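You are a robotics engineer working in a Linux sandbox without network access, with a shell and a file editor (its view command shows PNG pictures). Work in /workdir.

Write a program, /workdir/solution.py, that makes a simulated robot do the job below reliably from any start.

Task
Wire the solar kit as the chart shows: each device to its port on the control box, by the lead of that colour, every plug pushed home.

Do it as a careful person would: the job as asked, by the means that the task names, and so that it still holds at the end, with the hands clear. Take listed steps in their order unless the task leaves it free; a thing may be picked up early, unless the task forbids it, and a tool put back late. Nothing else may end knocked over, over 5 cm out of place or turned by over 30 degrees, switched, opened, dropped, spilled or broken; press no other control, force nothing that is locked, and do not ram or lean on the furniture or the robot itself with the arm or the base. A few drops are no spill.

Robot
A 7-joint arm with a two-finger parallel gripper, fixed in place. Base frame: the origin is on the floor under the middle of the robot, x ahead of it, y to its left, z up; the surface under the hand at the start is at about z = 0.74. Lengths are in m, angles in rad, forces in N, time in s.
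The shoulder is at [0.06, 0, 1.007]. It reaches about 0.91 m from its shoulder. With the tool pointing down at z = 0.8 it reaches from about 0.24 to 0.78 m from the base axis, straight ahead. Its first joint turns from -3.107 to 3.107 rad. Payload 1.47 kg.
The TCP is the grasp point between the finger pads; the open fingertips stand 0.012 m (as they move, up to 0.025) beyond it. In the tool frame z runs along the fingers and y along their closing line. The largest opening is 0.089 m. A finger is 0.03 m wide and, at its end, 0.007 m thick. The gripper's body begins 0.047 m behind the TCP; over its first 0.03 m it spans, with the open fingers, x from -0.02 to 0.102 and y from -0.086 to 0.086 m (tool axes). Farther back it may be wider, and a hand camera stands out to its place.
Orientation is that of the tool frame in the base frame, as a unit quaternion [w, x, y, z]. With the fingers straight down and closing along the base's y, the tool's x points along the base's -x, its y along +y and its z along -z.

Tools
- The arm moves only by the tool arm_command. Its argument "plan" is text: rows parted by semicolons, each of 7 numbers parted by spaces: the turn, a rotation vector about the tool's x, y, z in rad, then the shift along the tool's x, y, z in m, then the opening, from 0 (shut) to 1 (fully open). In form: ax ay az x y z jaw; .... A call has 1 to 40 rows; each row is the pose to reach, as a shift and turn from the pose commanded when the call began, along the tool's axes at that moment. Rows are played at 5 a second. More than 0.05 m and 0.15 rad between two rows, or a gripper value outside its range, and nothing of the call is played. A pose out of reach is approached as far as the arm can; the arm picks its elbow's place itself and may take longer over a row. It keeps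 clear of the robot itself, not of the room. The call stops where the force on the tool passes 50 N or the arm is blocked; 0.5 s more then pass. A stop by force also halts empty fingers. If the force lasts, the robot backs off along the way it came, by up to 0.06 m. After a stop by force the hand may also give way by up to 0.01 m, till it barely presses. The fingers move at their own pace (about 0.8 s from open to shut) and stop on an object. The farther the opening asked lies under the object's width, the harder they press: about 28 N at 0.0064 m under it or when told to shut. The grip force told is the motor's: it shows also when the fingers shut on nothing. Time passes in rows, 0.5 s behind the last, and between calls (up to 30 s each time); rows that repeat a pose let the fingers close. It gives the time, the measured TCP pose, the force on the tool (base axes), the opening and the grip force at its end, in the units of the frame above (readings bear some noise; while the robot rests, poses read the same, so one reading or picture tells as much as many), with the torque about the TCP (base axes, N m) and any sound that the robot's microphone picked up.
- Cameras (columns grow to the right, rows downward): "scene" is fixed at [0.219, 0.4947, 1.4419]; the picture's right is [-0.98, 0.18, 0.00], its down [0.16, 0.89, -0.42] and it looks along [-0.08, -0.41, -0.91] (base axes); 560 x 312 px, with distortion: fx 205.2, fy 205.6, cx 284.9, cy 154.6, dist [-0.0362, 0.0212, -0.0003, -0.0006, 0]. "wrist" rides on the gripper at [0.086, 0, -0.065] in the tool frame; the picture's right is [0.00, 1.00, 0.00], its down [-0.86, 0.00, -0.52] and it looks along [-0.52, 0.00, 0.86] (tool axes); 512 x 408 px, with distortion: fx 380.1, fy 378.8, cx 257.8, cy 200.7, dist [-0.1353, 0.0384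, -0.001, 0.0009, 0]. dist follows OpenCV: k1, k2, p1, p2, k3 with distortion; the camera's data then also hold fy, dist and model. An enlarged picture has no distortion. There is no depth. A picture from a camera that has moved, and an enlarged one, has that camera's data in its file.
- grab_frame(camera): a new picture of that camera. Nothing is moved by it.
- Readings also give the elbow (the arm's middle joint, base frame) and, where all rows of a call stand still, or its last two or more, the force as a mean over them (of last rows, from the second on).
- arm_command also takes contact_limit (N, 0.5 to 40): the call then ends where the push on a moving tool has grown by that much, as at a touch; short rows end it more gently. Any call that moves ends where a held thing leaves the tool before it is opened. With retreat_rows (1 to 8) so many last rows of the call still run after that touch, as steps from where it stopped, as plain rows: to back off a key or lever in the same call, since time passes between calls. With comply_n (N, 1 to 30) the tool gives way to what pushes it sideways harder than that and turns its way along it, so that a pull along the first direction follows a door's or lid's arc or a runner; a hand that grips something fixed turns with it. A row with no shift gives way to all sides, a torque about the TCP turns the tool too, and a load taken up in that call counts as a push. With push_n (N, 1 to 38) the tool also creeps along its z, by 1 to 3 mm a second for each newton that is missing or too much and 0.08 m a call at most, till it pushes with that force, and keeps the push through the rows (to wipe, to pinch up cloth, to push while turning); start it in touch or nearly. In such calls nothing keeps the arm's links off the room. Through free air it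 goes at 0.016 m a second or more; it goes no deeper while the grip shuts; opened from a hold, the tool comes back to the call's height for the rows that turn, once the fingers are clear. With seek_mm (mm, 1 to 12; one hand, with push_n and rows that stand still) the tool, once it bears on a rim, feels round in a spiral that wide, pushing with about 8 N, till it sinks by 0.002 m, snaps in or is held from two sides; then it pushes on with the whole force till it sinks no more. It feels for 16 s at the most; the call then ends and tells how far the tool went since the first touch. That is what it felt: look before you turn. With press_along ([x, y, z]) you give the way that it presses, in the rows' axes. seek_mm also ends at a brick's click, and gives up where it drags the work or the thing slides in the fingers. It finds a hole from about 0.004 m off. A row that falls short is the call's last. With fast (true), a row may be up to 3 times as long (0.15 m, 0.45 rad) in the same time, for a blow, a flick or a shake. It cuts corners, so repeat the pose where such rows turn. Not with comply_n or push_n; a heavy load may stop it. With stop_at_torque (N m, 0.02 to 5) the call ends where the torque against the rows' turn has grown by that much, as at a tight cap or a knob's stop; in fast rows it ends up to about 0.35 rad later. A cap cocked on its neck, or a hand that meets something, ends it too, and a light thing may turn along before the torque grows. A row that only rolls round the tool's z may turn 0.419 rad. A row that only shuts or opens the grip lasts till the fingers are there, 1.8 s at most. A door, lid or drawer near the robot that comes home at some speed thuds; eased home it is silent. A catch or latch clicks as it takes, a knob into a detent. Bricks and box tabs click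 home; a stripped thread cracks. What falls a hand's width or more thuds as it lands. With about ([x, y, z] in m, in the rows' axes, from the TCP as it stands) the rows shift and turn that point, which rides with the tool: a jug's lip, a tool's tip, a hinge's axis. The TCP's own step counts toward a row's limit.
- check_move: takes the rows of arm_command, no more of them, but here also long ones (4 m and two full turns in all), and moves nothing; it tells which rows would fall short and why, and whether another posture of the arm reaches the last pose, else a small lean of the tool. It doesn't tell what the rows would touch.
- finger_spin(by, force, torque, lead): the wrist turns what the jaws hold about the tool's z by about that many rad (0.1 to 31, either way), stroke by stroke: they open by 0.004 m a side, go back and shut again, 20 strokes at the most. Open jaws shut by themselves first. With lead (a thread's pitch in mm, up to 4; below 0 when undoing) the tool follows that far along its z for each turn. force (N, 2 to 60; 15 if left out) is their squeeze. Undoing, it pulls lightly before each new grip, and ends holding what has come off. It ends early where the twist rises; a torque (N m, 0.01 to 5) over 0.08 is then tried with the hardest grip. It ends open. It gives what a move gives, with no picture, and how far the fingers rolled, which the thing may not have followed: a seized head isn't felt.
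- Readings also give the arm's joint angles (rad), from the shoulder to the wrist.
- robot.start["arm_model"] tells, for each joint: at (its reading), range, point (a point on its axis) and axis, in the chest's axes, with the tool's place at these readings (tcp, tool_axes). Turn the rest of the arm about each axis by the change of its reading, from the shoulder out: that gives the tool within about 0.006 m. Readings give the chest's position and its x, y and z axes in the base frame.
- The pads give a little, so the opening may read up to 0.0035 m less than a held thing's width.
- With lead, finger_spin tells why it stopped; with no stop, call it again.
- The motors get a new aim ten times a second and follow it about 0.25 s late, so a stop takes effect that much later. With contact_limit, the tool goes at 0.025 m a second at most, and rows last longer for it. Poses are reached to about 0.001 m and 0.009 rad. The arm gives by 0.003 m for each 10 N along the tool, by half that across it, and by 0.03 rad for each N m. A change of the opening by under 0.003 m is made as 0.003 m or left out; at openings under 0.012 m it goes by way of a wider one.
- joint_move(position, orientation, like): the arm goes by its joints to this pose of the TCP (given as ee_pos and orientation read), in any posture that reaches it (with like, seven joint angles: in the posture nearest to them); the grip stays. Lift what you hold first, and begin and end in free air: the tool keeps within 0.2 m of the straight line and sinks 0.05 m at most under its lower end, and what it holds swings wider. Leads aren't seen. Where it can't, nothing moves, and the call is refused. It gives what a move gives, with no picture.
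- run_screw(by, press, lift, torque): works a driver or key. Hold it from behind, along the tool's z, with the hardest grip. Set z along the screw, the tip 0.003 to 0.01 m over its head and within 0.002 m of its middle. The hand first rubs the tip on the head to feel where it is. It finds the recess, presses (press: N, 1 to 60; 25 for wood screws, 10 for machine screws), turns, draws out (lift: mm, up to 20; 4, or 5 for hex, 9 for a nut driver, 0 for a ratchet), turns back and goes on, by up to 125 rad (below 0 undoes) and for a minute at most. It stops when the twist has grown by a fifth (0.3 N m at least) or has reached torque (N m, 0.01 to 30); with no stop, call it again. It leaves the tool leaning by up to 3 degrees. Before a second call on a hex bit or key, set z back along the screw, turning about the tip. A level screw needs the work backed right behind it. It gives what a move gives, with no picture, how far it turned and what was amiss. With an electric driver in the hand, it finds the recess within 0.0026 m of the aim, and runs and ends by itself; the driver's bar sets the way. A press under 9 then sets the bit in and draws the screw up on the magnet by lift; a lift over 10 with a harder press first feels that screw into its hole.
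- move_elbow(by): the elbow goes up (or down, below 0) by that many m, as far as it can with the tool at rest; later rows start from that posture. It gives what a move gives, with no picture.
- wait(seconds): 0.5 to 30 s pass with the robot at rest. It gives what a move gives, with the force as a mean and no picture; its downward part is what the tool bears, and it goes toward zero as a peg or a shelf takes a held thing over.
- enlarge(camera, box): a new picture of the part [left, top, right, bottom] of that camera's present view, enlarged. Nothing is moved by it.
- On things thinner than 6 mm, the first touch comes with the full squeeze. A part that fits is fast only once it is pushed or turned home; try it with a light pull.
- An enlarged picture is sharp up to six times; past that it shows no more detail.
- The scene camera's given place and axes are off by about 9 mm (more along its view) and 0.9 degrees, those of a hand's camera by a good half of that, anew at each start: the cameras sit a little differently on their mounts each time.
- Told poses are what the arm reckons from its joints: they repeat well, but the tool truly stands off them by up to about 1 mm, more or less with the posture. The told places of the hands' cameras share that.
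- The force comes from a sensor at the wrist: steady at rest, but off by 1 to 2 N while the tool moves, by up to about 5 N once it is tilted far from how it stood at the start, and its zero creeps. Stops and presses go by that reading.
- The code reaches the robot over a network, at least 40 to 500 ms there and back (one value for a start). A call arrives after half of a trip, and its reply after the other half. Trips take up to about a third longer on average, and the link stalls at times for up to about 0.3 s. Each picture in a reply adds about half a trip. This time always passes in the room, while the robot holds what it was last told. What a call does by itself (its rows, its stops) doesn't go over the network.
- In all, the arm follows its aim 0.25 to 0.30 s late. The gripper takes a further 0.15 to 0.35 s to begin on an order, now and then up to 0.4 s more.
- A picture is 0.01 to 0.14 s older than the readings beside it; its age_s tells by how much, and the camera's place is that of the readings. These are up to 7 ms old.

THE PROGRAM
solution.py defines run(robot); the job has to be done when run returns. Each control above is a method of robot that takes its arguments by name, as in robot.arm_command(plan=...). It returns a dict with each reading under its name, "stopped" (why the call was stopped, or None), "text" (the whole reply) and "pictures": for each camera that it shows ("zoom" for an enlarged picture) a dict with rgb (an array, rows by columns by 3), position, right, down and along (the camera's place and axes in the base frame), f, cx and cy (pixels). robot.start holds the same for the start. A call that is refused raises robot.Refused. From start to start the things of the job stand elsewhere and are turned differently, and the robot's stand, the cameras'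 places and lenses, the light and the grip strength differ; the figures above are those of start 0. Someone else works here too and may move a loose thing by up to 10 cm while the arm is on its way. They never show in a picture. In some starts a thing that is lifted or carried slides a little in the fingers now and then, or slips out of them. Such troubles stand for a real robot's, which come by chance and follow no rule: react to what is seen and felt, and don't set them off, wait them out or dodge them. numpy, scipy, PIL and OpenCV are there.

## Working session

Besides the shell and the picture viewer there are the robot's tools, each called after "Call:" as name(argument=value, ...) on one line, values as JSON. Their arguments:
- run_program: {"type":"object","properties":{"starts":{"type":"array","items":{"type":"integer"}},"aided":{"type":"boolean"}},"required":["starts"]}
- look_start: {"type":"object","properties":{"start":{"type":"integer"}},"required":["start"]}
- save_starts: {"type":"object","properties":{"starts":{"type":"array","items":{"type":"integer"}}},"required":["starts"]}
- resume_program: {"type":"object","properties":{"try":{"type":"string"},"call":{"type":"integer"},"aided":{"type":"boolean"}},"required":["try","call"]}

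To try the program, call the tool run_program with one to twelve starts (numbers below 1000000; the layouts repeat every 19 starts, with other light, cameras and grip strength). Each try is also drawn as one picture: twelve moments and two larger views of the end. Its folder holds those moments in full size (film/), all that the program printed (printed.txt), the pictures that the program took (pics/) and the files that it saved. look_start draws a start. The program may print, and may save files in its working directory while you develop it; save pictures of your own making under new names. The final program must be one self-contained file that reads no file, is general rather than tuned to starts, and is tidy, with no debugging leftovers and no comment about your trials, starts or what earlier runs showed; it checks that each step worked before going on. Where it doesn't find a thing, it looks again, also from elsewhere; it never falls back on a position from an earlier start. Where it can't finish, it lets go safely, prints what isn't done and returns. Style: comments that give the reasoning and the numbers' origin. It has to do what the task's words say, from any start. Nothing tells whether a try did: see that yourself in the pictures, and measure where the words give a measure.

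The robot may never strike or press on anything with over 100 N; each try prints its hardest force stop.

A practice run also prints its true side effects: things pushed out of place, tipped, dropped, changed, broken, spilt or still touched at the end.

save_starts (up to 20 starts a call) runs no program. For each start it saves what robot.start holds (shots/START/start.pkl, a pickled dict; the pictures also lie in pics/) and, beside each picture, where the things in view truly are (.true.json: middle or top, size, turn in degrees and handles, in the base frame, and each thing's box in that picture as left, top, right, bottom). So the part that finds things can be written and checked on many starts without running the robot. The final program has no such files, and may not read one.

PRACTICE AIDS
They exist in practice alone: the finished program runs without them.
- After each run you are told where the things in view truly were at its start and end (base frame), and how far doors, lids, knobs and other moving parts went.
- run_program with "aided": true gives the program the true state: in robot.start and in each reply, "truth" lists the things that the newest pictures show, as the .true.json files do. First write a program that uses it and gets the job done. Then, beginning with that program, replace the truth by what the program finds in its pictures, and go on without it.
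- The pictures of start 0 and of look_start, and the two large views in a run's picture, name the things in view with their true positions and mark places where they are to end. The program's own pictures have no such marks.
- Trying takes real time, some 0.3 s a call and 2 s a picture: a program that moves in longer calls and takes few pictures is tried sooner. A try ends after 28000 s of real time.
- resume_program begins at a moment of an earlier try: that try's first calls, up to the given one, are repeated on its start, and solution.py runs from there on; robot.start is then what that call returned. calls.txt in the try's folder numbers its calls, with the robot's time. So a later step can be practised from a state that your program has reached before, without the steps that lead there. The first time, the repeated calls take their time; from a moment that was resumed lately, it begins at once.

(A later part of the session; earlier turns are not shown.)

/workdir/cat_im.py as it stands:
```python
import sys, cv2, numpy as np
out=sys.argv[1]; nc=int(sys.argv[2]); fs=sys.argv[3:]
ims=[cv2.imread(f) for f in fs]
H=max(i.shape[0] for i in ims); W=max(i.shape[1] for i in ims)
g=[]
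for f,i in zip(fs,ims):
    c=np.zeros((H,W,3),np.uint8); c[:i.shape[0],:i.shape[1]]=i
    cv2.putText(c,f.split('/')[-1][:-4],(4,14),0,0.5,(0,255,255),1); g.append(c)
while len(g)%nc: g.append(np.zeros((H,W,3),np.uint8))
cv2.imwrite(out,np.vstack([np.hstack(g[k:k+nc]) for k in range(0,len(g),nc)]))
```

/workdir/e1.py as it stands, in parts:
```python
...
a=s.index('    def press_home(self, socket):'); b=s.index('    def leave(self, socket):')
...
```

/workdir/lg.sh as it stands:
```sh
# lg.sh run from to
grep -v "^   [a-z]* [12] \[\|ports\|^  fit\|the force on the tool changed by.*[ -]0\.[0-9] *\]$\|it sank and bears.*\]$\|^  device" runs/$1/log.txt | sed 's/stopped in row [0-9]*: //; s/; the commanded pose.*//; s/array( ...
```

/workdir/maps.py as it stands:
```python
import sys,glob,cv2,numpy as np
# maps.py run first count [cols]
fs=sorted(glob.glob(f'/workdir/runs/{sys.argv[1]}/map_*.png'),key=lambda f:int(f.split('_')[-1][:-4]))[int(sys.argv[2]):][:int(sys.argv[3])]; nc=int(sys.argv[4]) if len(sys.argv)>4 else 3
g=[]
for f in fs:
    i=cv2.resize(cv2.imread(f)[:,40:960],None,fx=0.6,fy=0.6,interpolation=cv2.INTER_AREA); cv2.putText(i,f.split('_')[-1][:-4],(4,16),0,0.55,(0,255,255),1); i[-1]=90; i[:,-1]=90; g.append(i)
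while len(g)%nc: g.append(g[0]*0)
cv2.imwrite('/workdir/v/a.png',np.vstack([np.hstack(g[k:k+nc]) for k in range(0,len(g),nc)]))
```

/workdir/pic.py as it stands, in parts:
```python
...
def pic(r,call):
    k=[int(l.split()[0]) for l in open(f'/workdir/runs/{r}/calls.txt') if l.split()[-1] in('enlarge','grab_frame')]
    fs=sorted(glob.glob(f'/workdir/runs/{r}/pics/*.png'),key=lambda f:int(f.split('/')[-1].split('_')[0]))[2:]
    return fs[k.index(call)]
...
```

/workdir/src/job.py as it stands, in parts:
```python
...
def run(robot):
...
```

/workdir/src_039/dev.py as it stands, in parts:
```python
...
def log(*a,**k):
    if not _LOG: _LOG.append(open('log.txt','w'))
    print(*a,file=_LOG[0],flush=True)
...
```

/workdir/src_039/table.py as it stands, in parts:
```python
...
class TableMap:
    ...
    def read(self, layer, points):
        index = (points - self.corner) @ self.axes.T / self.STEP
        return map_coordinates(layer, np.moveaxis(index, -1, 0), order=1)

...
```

View /workdir/runs/041_start41/film.png

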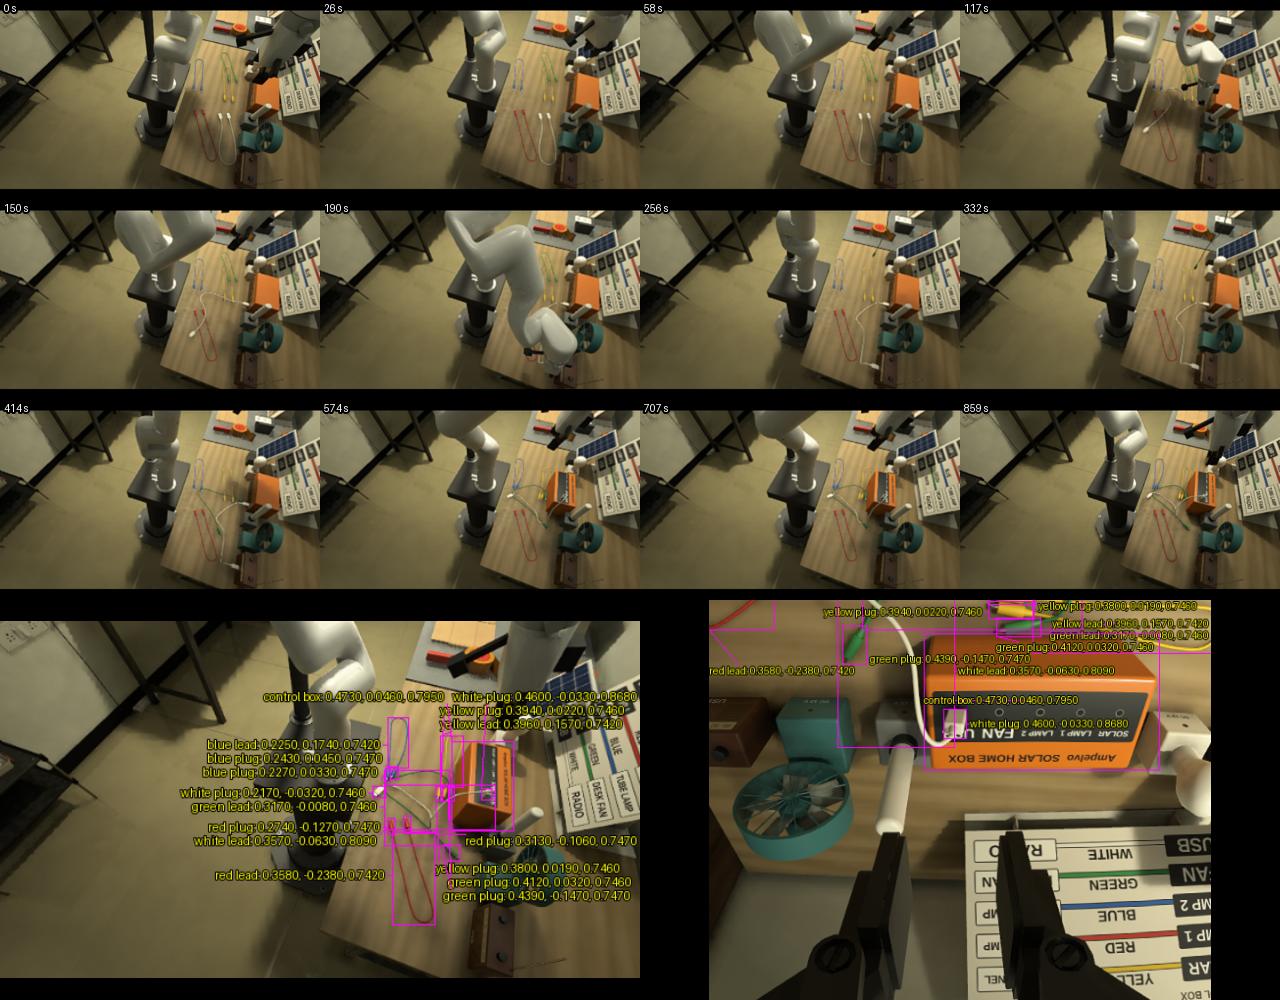

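```bash
cd /workdir && sed -n 97,215p runs/041_start41/log.txt | grep -v -E "^   (yellow|red|blue) 2|hindered" | sed 's/stopped in row//; s/the force on the tool changed by as much as was aske/CL/' | cut -c1-130 | head -84; sed -n '160,176p;232,246p' runs/041_start41/calls.txt | cut -c1-110
```

```text
       [-0.1 -0.6  0.5] [0. 0. 0.] [0. 0.]
       [2.4 0.8 0.6] [ 0.  -0.1  0.2] [0. 0.]
       [ 3.7 -0.2 -0.7] [0.4 0.1 0. ] [0. 0.]
       [ 5.2 -0.1  0.3] [-2.1 -0.3 -0.6] [0. 0.]
       [ 5.7  0.  -0.6] [-5.  -0.4  0.1] [0. 0.]
       [ 6.8  0.2 -0.8] [-6.2  0.1  0. ] [0. 0.]
       [ 7.3  0.1 -0.2] [-8.8 -0.6  0.1] [0. 0.]
      stop:  2: the held thing left the tool; the commanded pose is  [ 0.0041 -0.0004  0.0016] [1.1 0.2 1.4]
       [13.5 -0.2  2.1] [1.1 0.4 1.6] [0.05 0.  ]
      stop:  2: the held thing left the tool; the commanded pose is  [-0.001   0.0001  0.0003] [-0.9  0.2  1.4]
       [14.3  0.1  0.2] [-0.9  0.3  1.6] [0.05 0.  ]
       [15.4  0.2  0.3] [ 0.1 -0.4  0.9] [0.05 0.  ]
       [16.8  0.8  0. ] [-2.   0.2  2.8] [0.05 0.  ]
       [19.1 -0.2  0.4] [-1.8  1.   2.1] [0.05 0.  ]
    insert stuck end [ 5.2 -0.8  3.9] aim [ 0.     -0.0003  0.0008] call 153
  measure desk fan [('0.97', 'teal', array([0.0009, 0.0004, 0.    ]))]
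   green 2 [(-0.095, -0.263, -1.1, 1.39), (0.0, -0.051, -0.3, 1.35)]
    landing [-0.16 -0.03] swing -3.7 part 1.0
>> move by body green [-0.0948 -0.2631]  t 411.1 call 176 real 560
    lowered 0.0036 [0.5 0.  0.1]
    opening 0.0128
      stop:  6: CL [ 0.0307 -0.0477 -0.3803] [ 1.3 -0.9 -1.8]
      stop:  1: CL [ 0.0306 -0.0462 -0.3764] [ 2.3 -3.  -3.4]
      stop:  1: CL [ 0.0296 -0.0455 -0.3743] [ 2.4 -3.4 -3.6]
      stop:  1: CL [ 0.0289 -0.0453 -0.3731] [ 2.9 -3.6 -4.3]
      stop:  2: CL [-0.0064  0.0143  0.1356] [ 1.6  2.6 -1.9]
   green 2 [(0.0, -0.05, -0.3, 1.35), (-0.091, -0.263, -0.8, 1.26)]
    landing [-0.18  0.21] swing -0.8 part 1.0
>> move by cord green [-0.0908 -0.2628]  t 458.2 call 197 real 673
      stop:  7: CL [0.0003 0.     0.0069] [0.5 0.  1.6]
    lowered 0.0039 [0.5 0.  1.6]
   green 2 [(0.0, -0.05, -0.3, 1.35), (-0.09, -0.264, -0.7, 1.03)]
    landing [-0.15  0.32] swing -0.5 part 1.0
>> move by body yellow [-0.0966 -0.0568]  t 481.5 call 211 real 697
      stop:  5: CL [0.     0.0005 0.0099] [0.7 0.2 1.9]
    lowered 0.0142 [0.7 0.2 1.9]
   green 2 [(0.001, -0.049, -0.3, 1.35), (-0.09, -0.264, -0.7, 1.05)]
>> plug in green [-0.0902 -0.2637] FAN port t 505.1 call 226 real 724
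    pitch 0.13
    fit [-0.0013  0.0046 -0.0447  0.1341] mismatch 0.23 call 230
    lowered 0.0040 [ 0.  -0.1  0.3]
    opening 0.0120
      stop:  9: CL [-0.0143 -0.0707  0.0006] [ 0.5 -1.5 -0.5]
      stop:  2: CL [-0.0141 -0.061  -0.0002] [ 0.3 -2.4 -0.3]
      stop:  1: CL [-0.0132 -0.0586 -0.0006] [ 0.2 -4.5 -1.4]
      stop:  1: CL [-0.0132 -0.0542 -0.0009] [ 0.3 -4.3 -0.4]
      stop:  4: CL [0.0097 0.0449 0.0818] [ 0.5  1.  -0.4]
      HEARD : pop, thud 244
BOX MOVED
box 0.9662518662695108 [0.4197 0.0438 0.775 ] 0.0524394023883218
BOX MOVED
box 0.9670146585712649 [0.4209 0.0428 0.775 ] 0.04995182333455354
BOX MOVED
box 0.9651635013004171 [0.4197 0.0436 0.775 ] 0.05144499814916949
BOX MOVED
box 0.9658029183714723 [0.4198 0.0439 0.775 ] 0.04898978776575578
BOX MOVED
box 0.9667682161098357 [0.4194 0.0439 0.775 ] 0.05153034020233208
BOX MOVED
box 0.9654704525518123 [0.4198 0.0437 0.775 ] 0.0529363794902902
BOX MOVED
box 0.9663482453594767 [0.4192 0.0435 0.775 ] 0.05433154609309527
BOX MOVED
box 0.9675852510585323 [0.4197 0.0435 0.775 ] 0.04996727246719391
BOX MOVED
box 0.9653720336210362 [0.4208 0.0438 0.775 ] 0.04679904257009982
BOX MOVED
box 0.9667639438766836 [0.419  0.0443 0.775 ] 0.05063756433337051
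BOX MOVED
box 0.9669718167599782 [0.4196 0.044  0.775 ] 0.048836683113729615
BOX MOVED
box 0.9663792893571698 [0.4199 0.0439 0.775 ] 0.051430391366151025
BOX MOVED
box 0.9664699847159189 [0.4197 0.0438 0.775 ] 0.0505492265747596
BOX MOVED
box 0.9653157864502435 [0.4199 0.0439 0.775 ] 0.04920217714981689
BOX MOVED
box 0.9659805348315444 [0.419  0.0436 0.775 ] 0.054156422661169185
BOX MOVED
box 0.9660745718211967 [0.4187 0.0436 0.775 ] 0.049888553563138274
BOX MOVED
box 0.9657716604979145 [0.4191 0.0439 0.775 ] 0.04911532952806072
BOX MOVED
box 0.9661759182461078 [0.4193 0.0436 0.775 ] 0.05190933572695251
160 377.6 s arm_command
161 380.6 s arm_command
162 383.1 s arm_command
163 389.0 s joint_move
164 390.3 s joint_move
165 392.6 s arm_command
166 392.9 s enlarge
167 396.0 s arm_command
168 397.7 s arm_command
169 398.9 s arm_command
170 400.7 s joint_move
171 402.5 s arm_command
172 402.7 s grab_frame
173 408.9 s joint_move
174 409.2 s grab_frame
175 411.1 s joint_move
176 411.3 s grab_frame
232 521.6 s arm_command
233 523.2 s arm_command
234 534.3 s arm_command
235 535.9 s arm_command
236 537.3 s arm_command
237 538.7 s arm_command
238 544.8 s arm_command
239 550.5 s arm_command
240 551.9 s arm_command
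241 553.3 s arm_command
242 555.3 s joint_move
243 556.7 s joint_move
244 563.2 s joint_move
245 569.9 s joint_move
246 571.9 s arm_command
```

```bash
cd /workdir && python3 maps.py 041_start41 3 6 3
```

```text
(no output)
```

View /workdir/v/a.png

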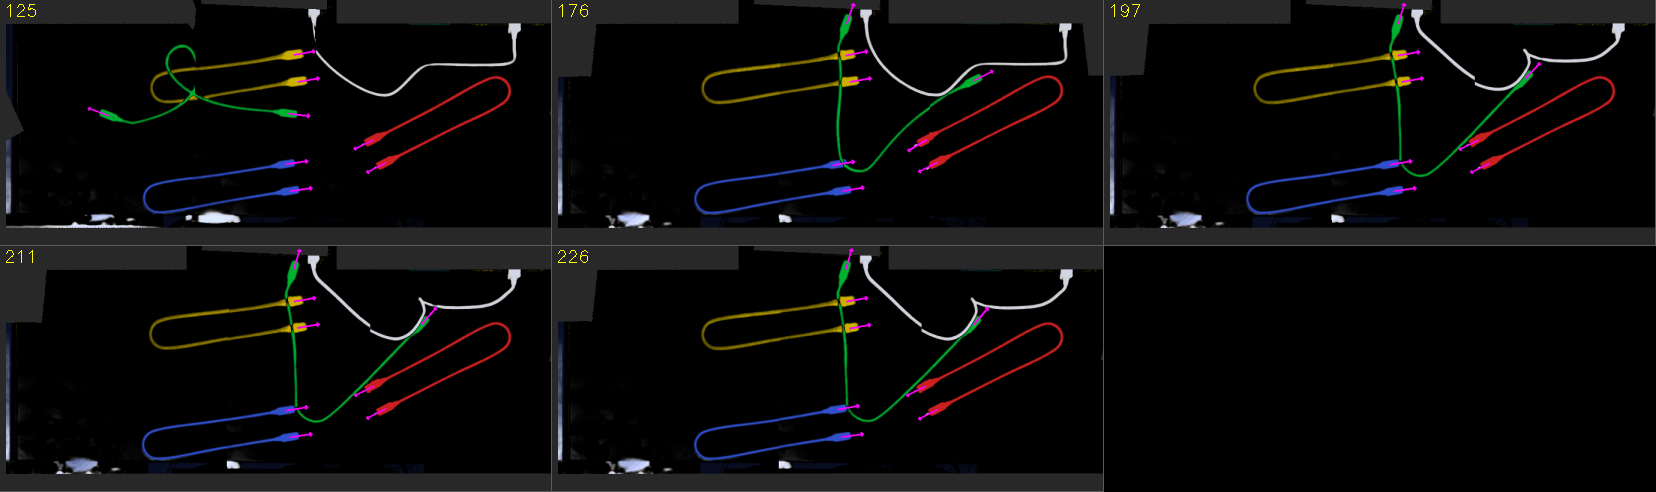

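```bash
cd /workdir && ls runs/041_start41/pics | grep png | awk -F_ '{print $1}' | tr '\n' ' ' | cut -c1-900; echo; cat pic.py | head -12; cat > t32.py <<'EOF'
import glob,re,sys
for f in sorted(glob.glob('runs/039_*/log.txt')+glob.glob('runs/04*/log.txt')):
    for b in open(f).read().split('>> ')[1:]:
        m=re.search(r'pitch (\S+)',b)
        if m and b.startswith('plug in') and 'white' not in b[:15] and float(m[1])>0.07:
            print(f[5:16],b[8:13],m[1],'call',re.search(r'mismatch \S+ call (\d+)',b)[1],re.findall(r'(?:lowered|opening) (\S+)',b)[:2],re.findall(r'insert (\S+)',b))
EOF
python3 t32.py
```

```text
000 000 003 006 009 012 018 020 023 026 028 032 035 037 043 056 081 084 086 091 100 124 127 129 148 151 153 158 168 199 205 207 209 228 230 232 243 245 247 259 261 263 268 286 289 291 293 295 297 299 301 303 305 307 309 311 313 315 318 320 322 324 326 328 330 332 334 336 338 340 342 345 347 349 351 353 355 357 359 361 363 365 367 369 371 373 376 378 380 382 384 386 388 390 392 394 396 398 400 402 405 407 409 411 413 415 417 419 421 423 425 427 429 431 433 435 438 440 442 444 446 448 450 452 454 456 458 460 462 464 466 468 471 473 475 477 479 481 483 485 487 489 491 493 495 497 499 501 503 505 508 510 512 514 516 520 521 525 526 

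import sys,glob
def pic(r,call):
    k=[int(l.split()[0]) for l in open(f'/workdir/runs/{r}/calls.txt') if l.split()[-1] in('enlarge','grab_frame')]
    fs=sorted(glob.glob(f'/workdir/runs/{r}/pics/*.png'),key=lambda f:int(f.split('/')[-1].split('_')[0]))[2:]
    return fs[k.index(call)]
if __name__=='__main__':
    import subprocess
    subprocess.run(['python3','/workdir/cat_im.py','/workdir/v/a.png',sys.argv[1]]+[pic(a.split(':')[0],int(c)) for a in sys.argv[2:] for c in a.split(':')[1].split(',')])
039_start30 red [ 0.09 call 337 ['0.0023', '0.0129'] ['home']
039_start35 green 0.11 call 253 ['0.0043', '0.0129'] ['home']
041_start37 green 0.39 call 219 ['0.0099', '0.0128'] ['home']
041_start41 green 0.16 call 129 ['0.0048', '0.0116'] ['stuck']
041_start41 green 0.13 call 230 ['0.0040', '0.0120'] []
041_start59 yello 0.10 call 339 ['0.0035', '0.0123'] ['home']
```

```bash
cd /workdir && grep -E "enlarge|grab" runs/041_start41/calls.txt | awk '$1>120&&$1<256{printf "%s%s ",$1,substr($4,1,1)}'; python3 pic.py 3 041_start41:129,176,226,230,248,250
```

```text
121g 123g 125g 129e 138e 166e 172g 174g 176g 193g 195g 197g 207g 209g 211g 222g 224g 226g 230e 247g 249g 251g 253g 255g Traceback (most recent call last):
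  File "/workdir/pic.py", line 8, in <module>
    subprocess.run(['python3','/workdir/cat_im.py','/workdir/v/a.png',sys.argv[1]]+[pic(a.split(':')[0],int(c)) for a in sys.argv[2:] for c in a.split(':')[1].split(',')])
                                                                                    ~~~^^^^^^^^^^^^^^^^^^^^^^^^
  File "/workdir/pic.py", line 5, in pic
    return fs[k.index(call)]
              ~~~~~~~^^^^^^
ValueError: 248 is not in list
```

View /workdir/v/a.png

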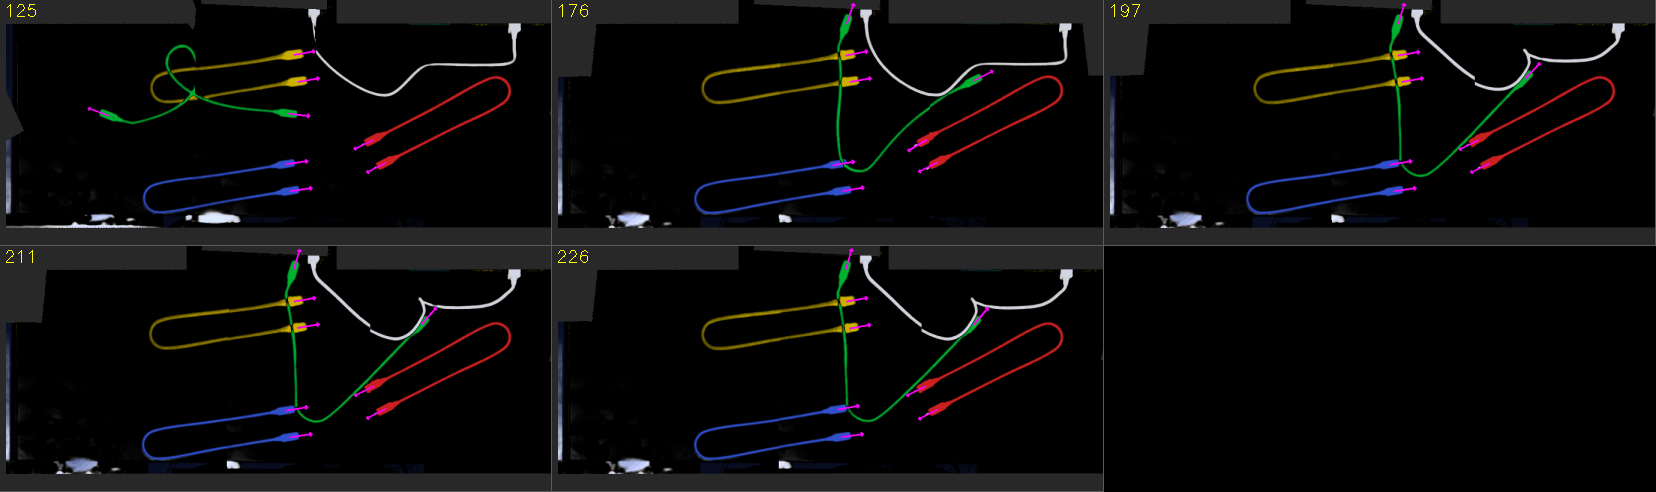

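```bash
cd /workdir && python3 pic.py 3 041_start41:129,172,176,222,226,230
```

```text
(no output)
```

View /workdir/v/a.png

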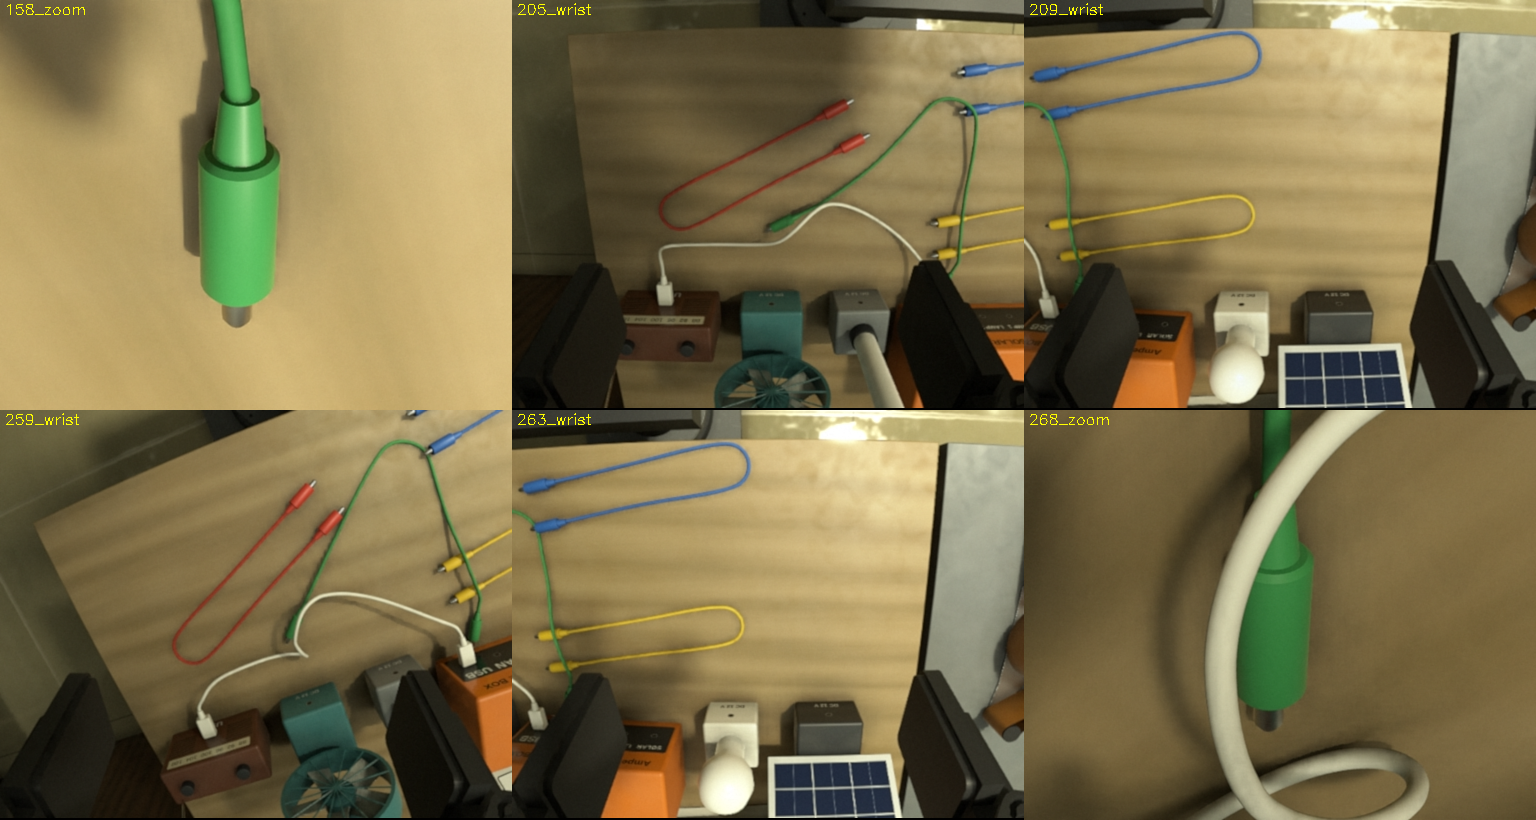

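```bash
cd /workdir && grep -A1 -E "^   white|^>>" runs/041_start57/log.txt | grep -E "white|hindered|>>" | head -24 | cut -c1-110; cat > t33.py <<'EOF'
import cv2,glob,numpy as np,sys
T=[]
for c in sys.argv[2].split(','):
    im=cv2.resize(cv2.imread('runs/%s/map_%03d.png'%(sys.argv[1],int(c))),None,fx=.5,fy=.5,interpolation=cv2.INTER_AREA); cv2.putText(im,c,(2,14),0,0.5,(0,255,255),1); T.append(im)
T+=[T[0]*0]*(-len(T)%3); cv2.imwrite('v/a.png',np.vstack([np.hstack(T[i:i+3]) for i in range(0,len(T),3)]))
EOF
python3 t33.py 041_start57 29,68,106,144,283,389,409,429,469
```

```text
   white 2 [(-0.17, -0.092, 1.3, 1.44), (-0.126, -0.103, 1.3, 1.43)]
      hindered by {'red'}
>> plug in blue [-0.2625 -0.0627] LAMP 2 port t 47.4 call 29 real 35
   white 2 [(-0.125, -0.101, 1.3, 1.42), (-0.169, -0.09, 1.3, 1.42)]
      hindered by {'blue', 'red'}
>> plug in blue [-0.0858 -0.273 ] tube lamp t 125.1 call 68 real 166
   white 2 [(-0.17, -0.091, 1.3, 1.44), (-0.126, -0.103, 1.3, 1.42)]
      hindered by {'blue', 'red'}
>> plug in green [-0.1436  0.015 ] FAN port t 179.8 call 106 real 247
   white 2 [(-0.169, -0.091, 1.3, 1.44), (-0.126, -0.103, 1.3, 1.43)]
      hindered by {'green', 'blue', 'red'}
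>> plug in green [-0.0918 -0.2831] desk fan t 260.7 call 144 real 392
   white 2 [(-0.125, -0.102, 1.3, 1.44), (-0.169, -0.09, 1.3, 1.44)]
      hindered by {'green', 'blue', 'red'}
>> move by cord yellow [-0.125   0.0945]  t 317.2 call 184 real 487
   white 2 [(-0.125, -0.101, 1.3, 1.42), (-0.168, -0.089, 1.3, 1.41)]
      hindered by {'green', 'blue', 'red'}
>> plug in yellow [-0.1491  0.1353] SOLAR port t 386.9 call 206 real 585
   white 2 [(-0.125, -0.101, 1.3, 1.42), (-0.168, -0.09, 1.2, 1.4)]
      hindered by {'green', 'blue', 'red'}
>> plug in yellow [-0.1397  0.2716] solar panel t 474.2 call 247 real 723
   white 2 [(-0.125, -0.1, 1.3, 1.43), (-0.168, -0.09, 1.3, 1.4)]
      hindered by {'green', 'blue', 'red'}
>> plug in red [-0.1873 -0.2261] LAMP 1 port t 534.9 call 283 real 813
```

View /workdir/v/a.png

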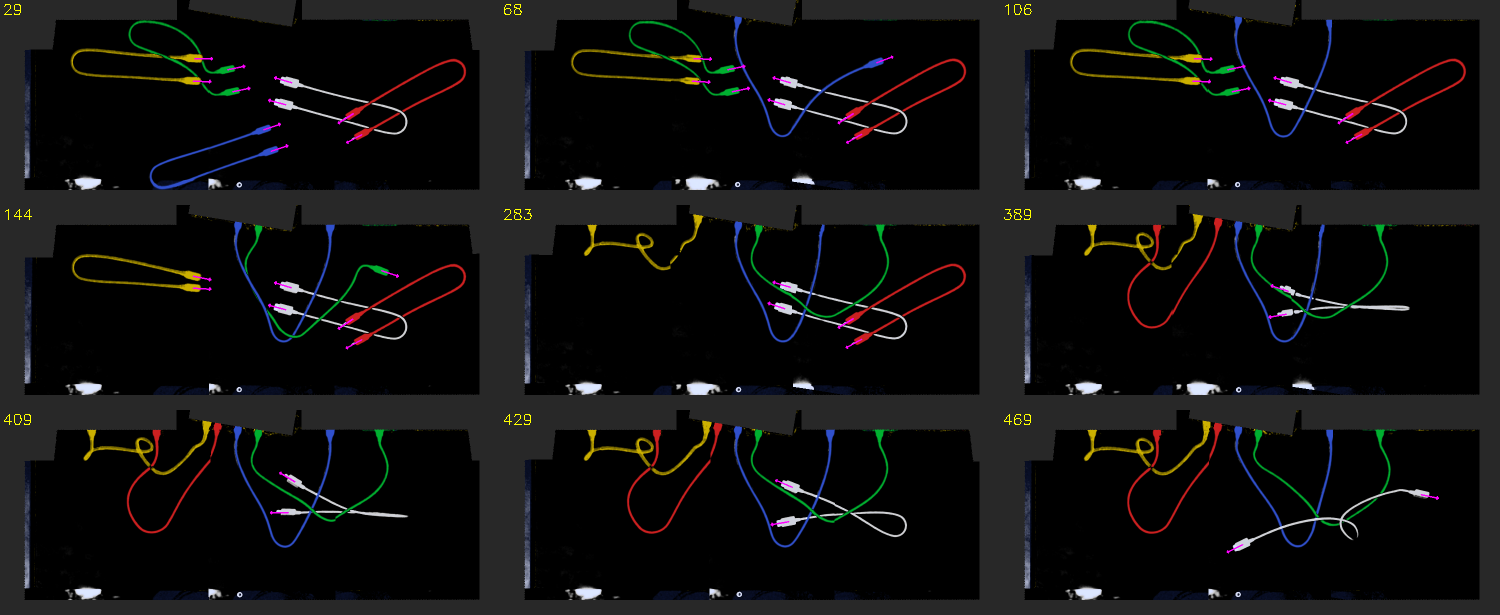

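```bash
cd /workdir && grep -E "enlarge" runs/041_start57/calls.txt | awk '$1>460&&$1<930{printf "%s ",$1}'; cat > t34.py <<'EOF'
import cv2,sys,numpy as np
from pic import pic
r=sys.argv[1]; T=[]
for c in sys.argv[2].split(','):
    im=cv2.resize(cv2.imread(pic(r,int(c))),None,fx=.72,fy=.72,interpolation=cv2.INTER_AREA); cv2.putText(im,c,(2,14),0,0.5,(0,255,255),1); T.append(im)
T+=[T[0]*0]*(-len(T)%4); cv2.imwrite('v/a.png',np.vstack([np.hstack(T[i:i+4]) for i in range(0,len(T),4)]))
EOF
python3 - <<'EOF'
import subprocess
k=[int(l.split()[0]) for l in open('/workdir/runs/041_start57/calls.txt') if l.split()[-1]=='grab_frame']
mid=[k[k.index(c)-1] for c in (469,530,584,683,744,787,845,922)]
subprocess.run(['python3','t34.py','041_start57',','.join(map(str,mid))])
EOF
```

```text
473 493 514 533 539 573 588 608 648 687 708 748 808 828 848 886 925 
```

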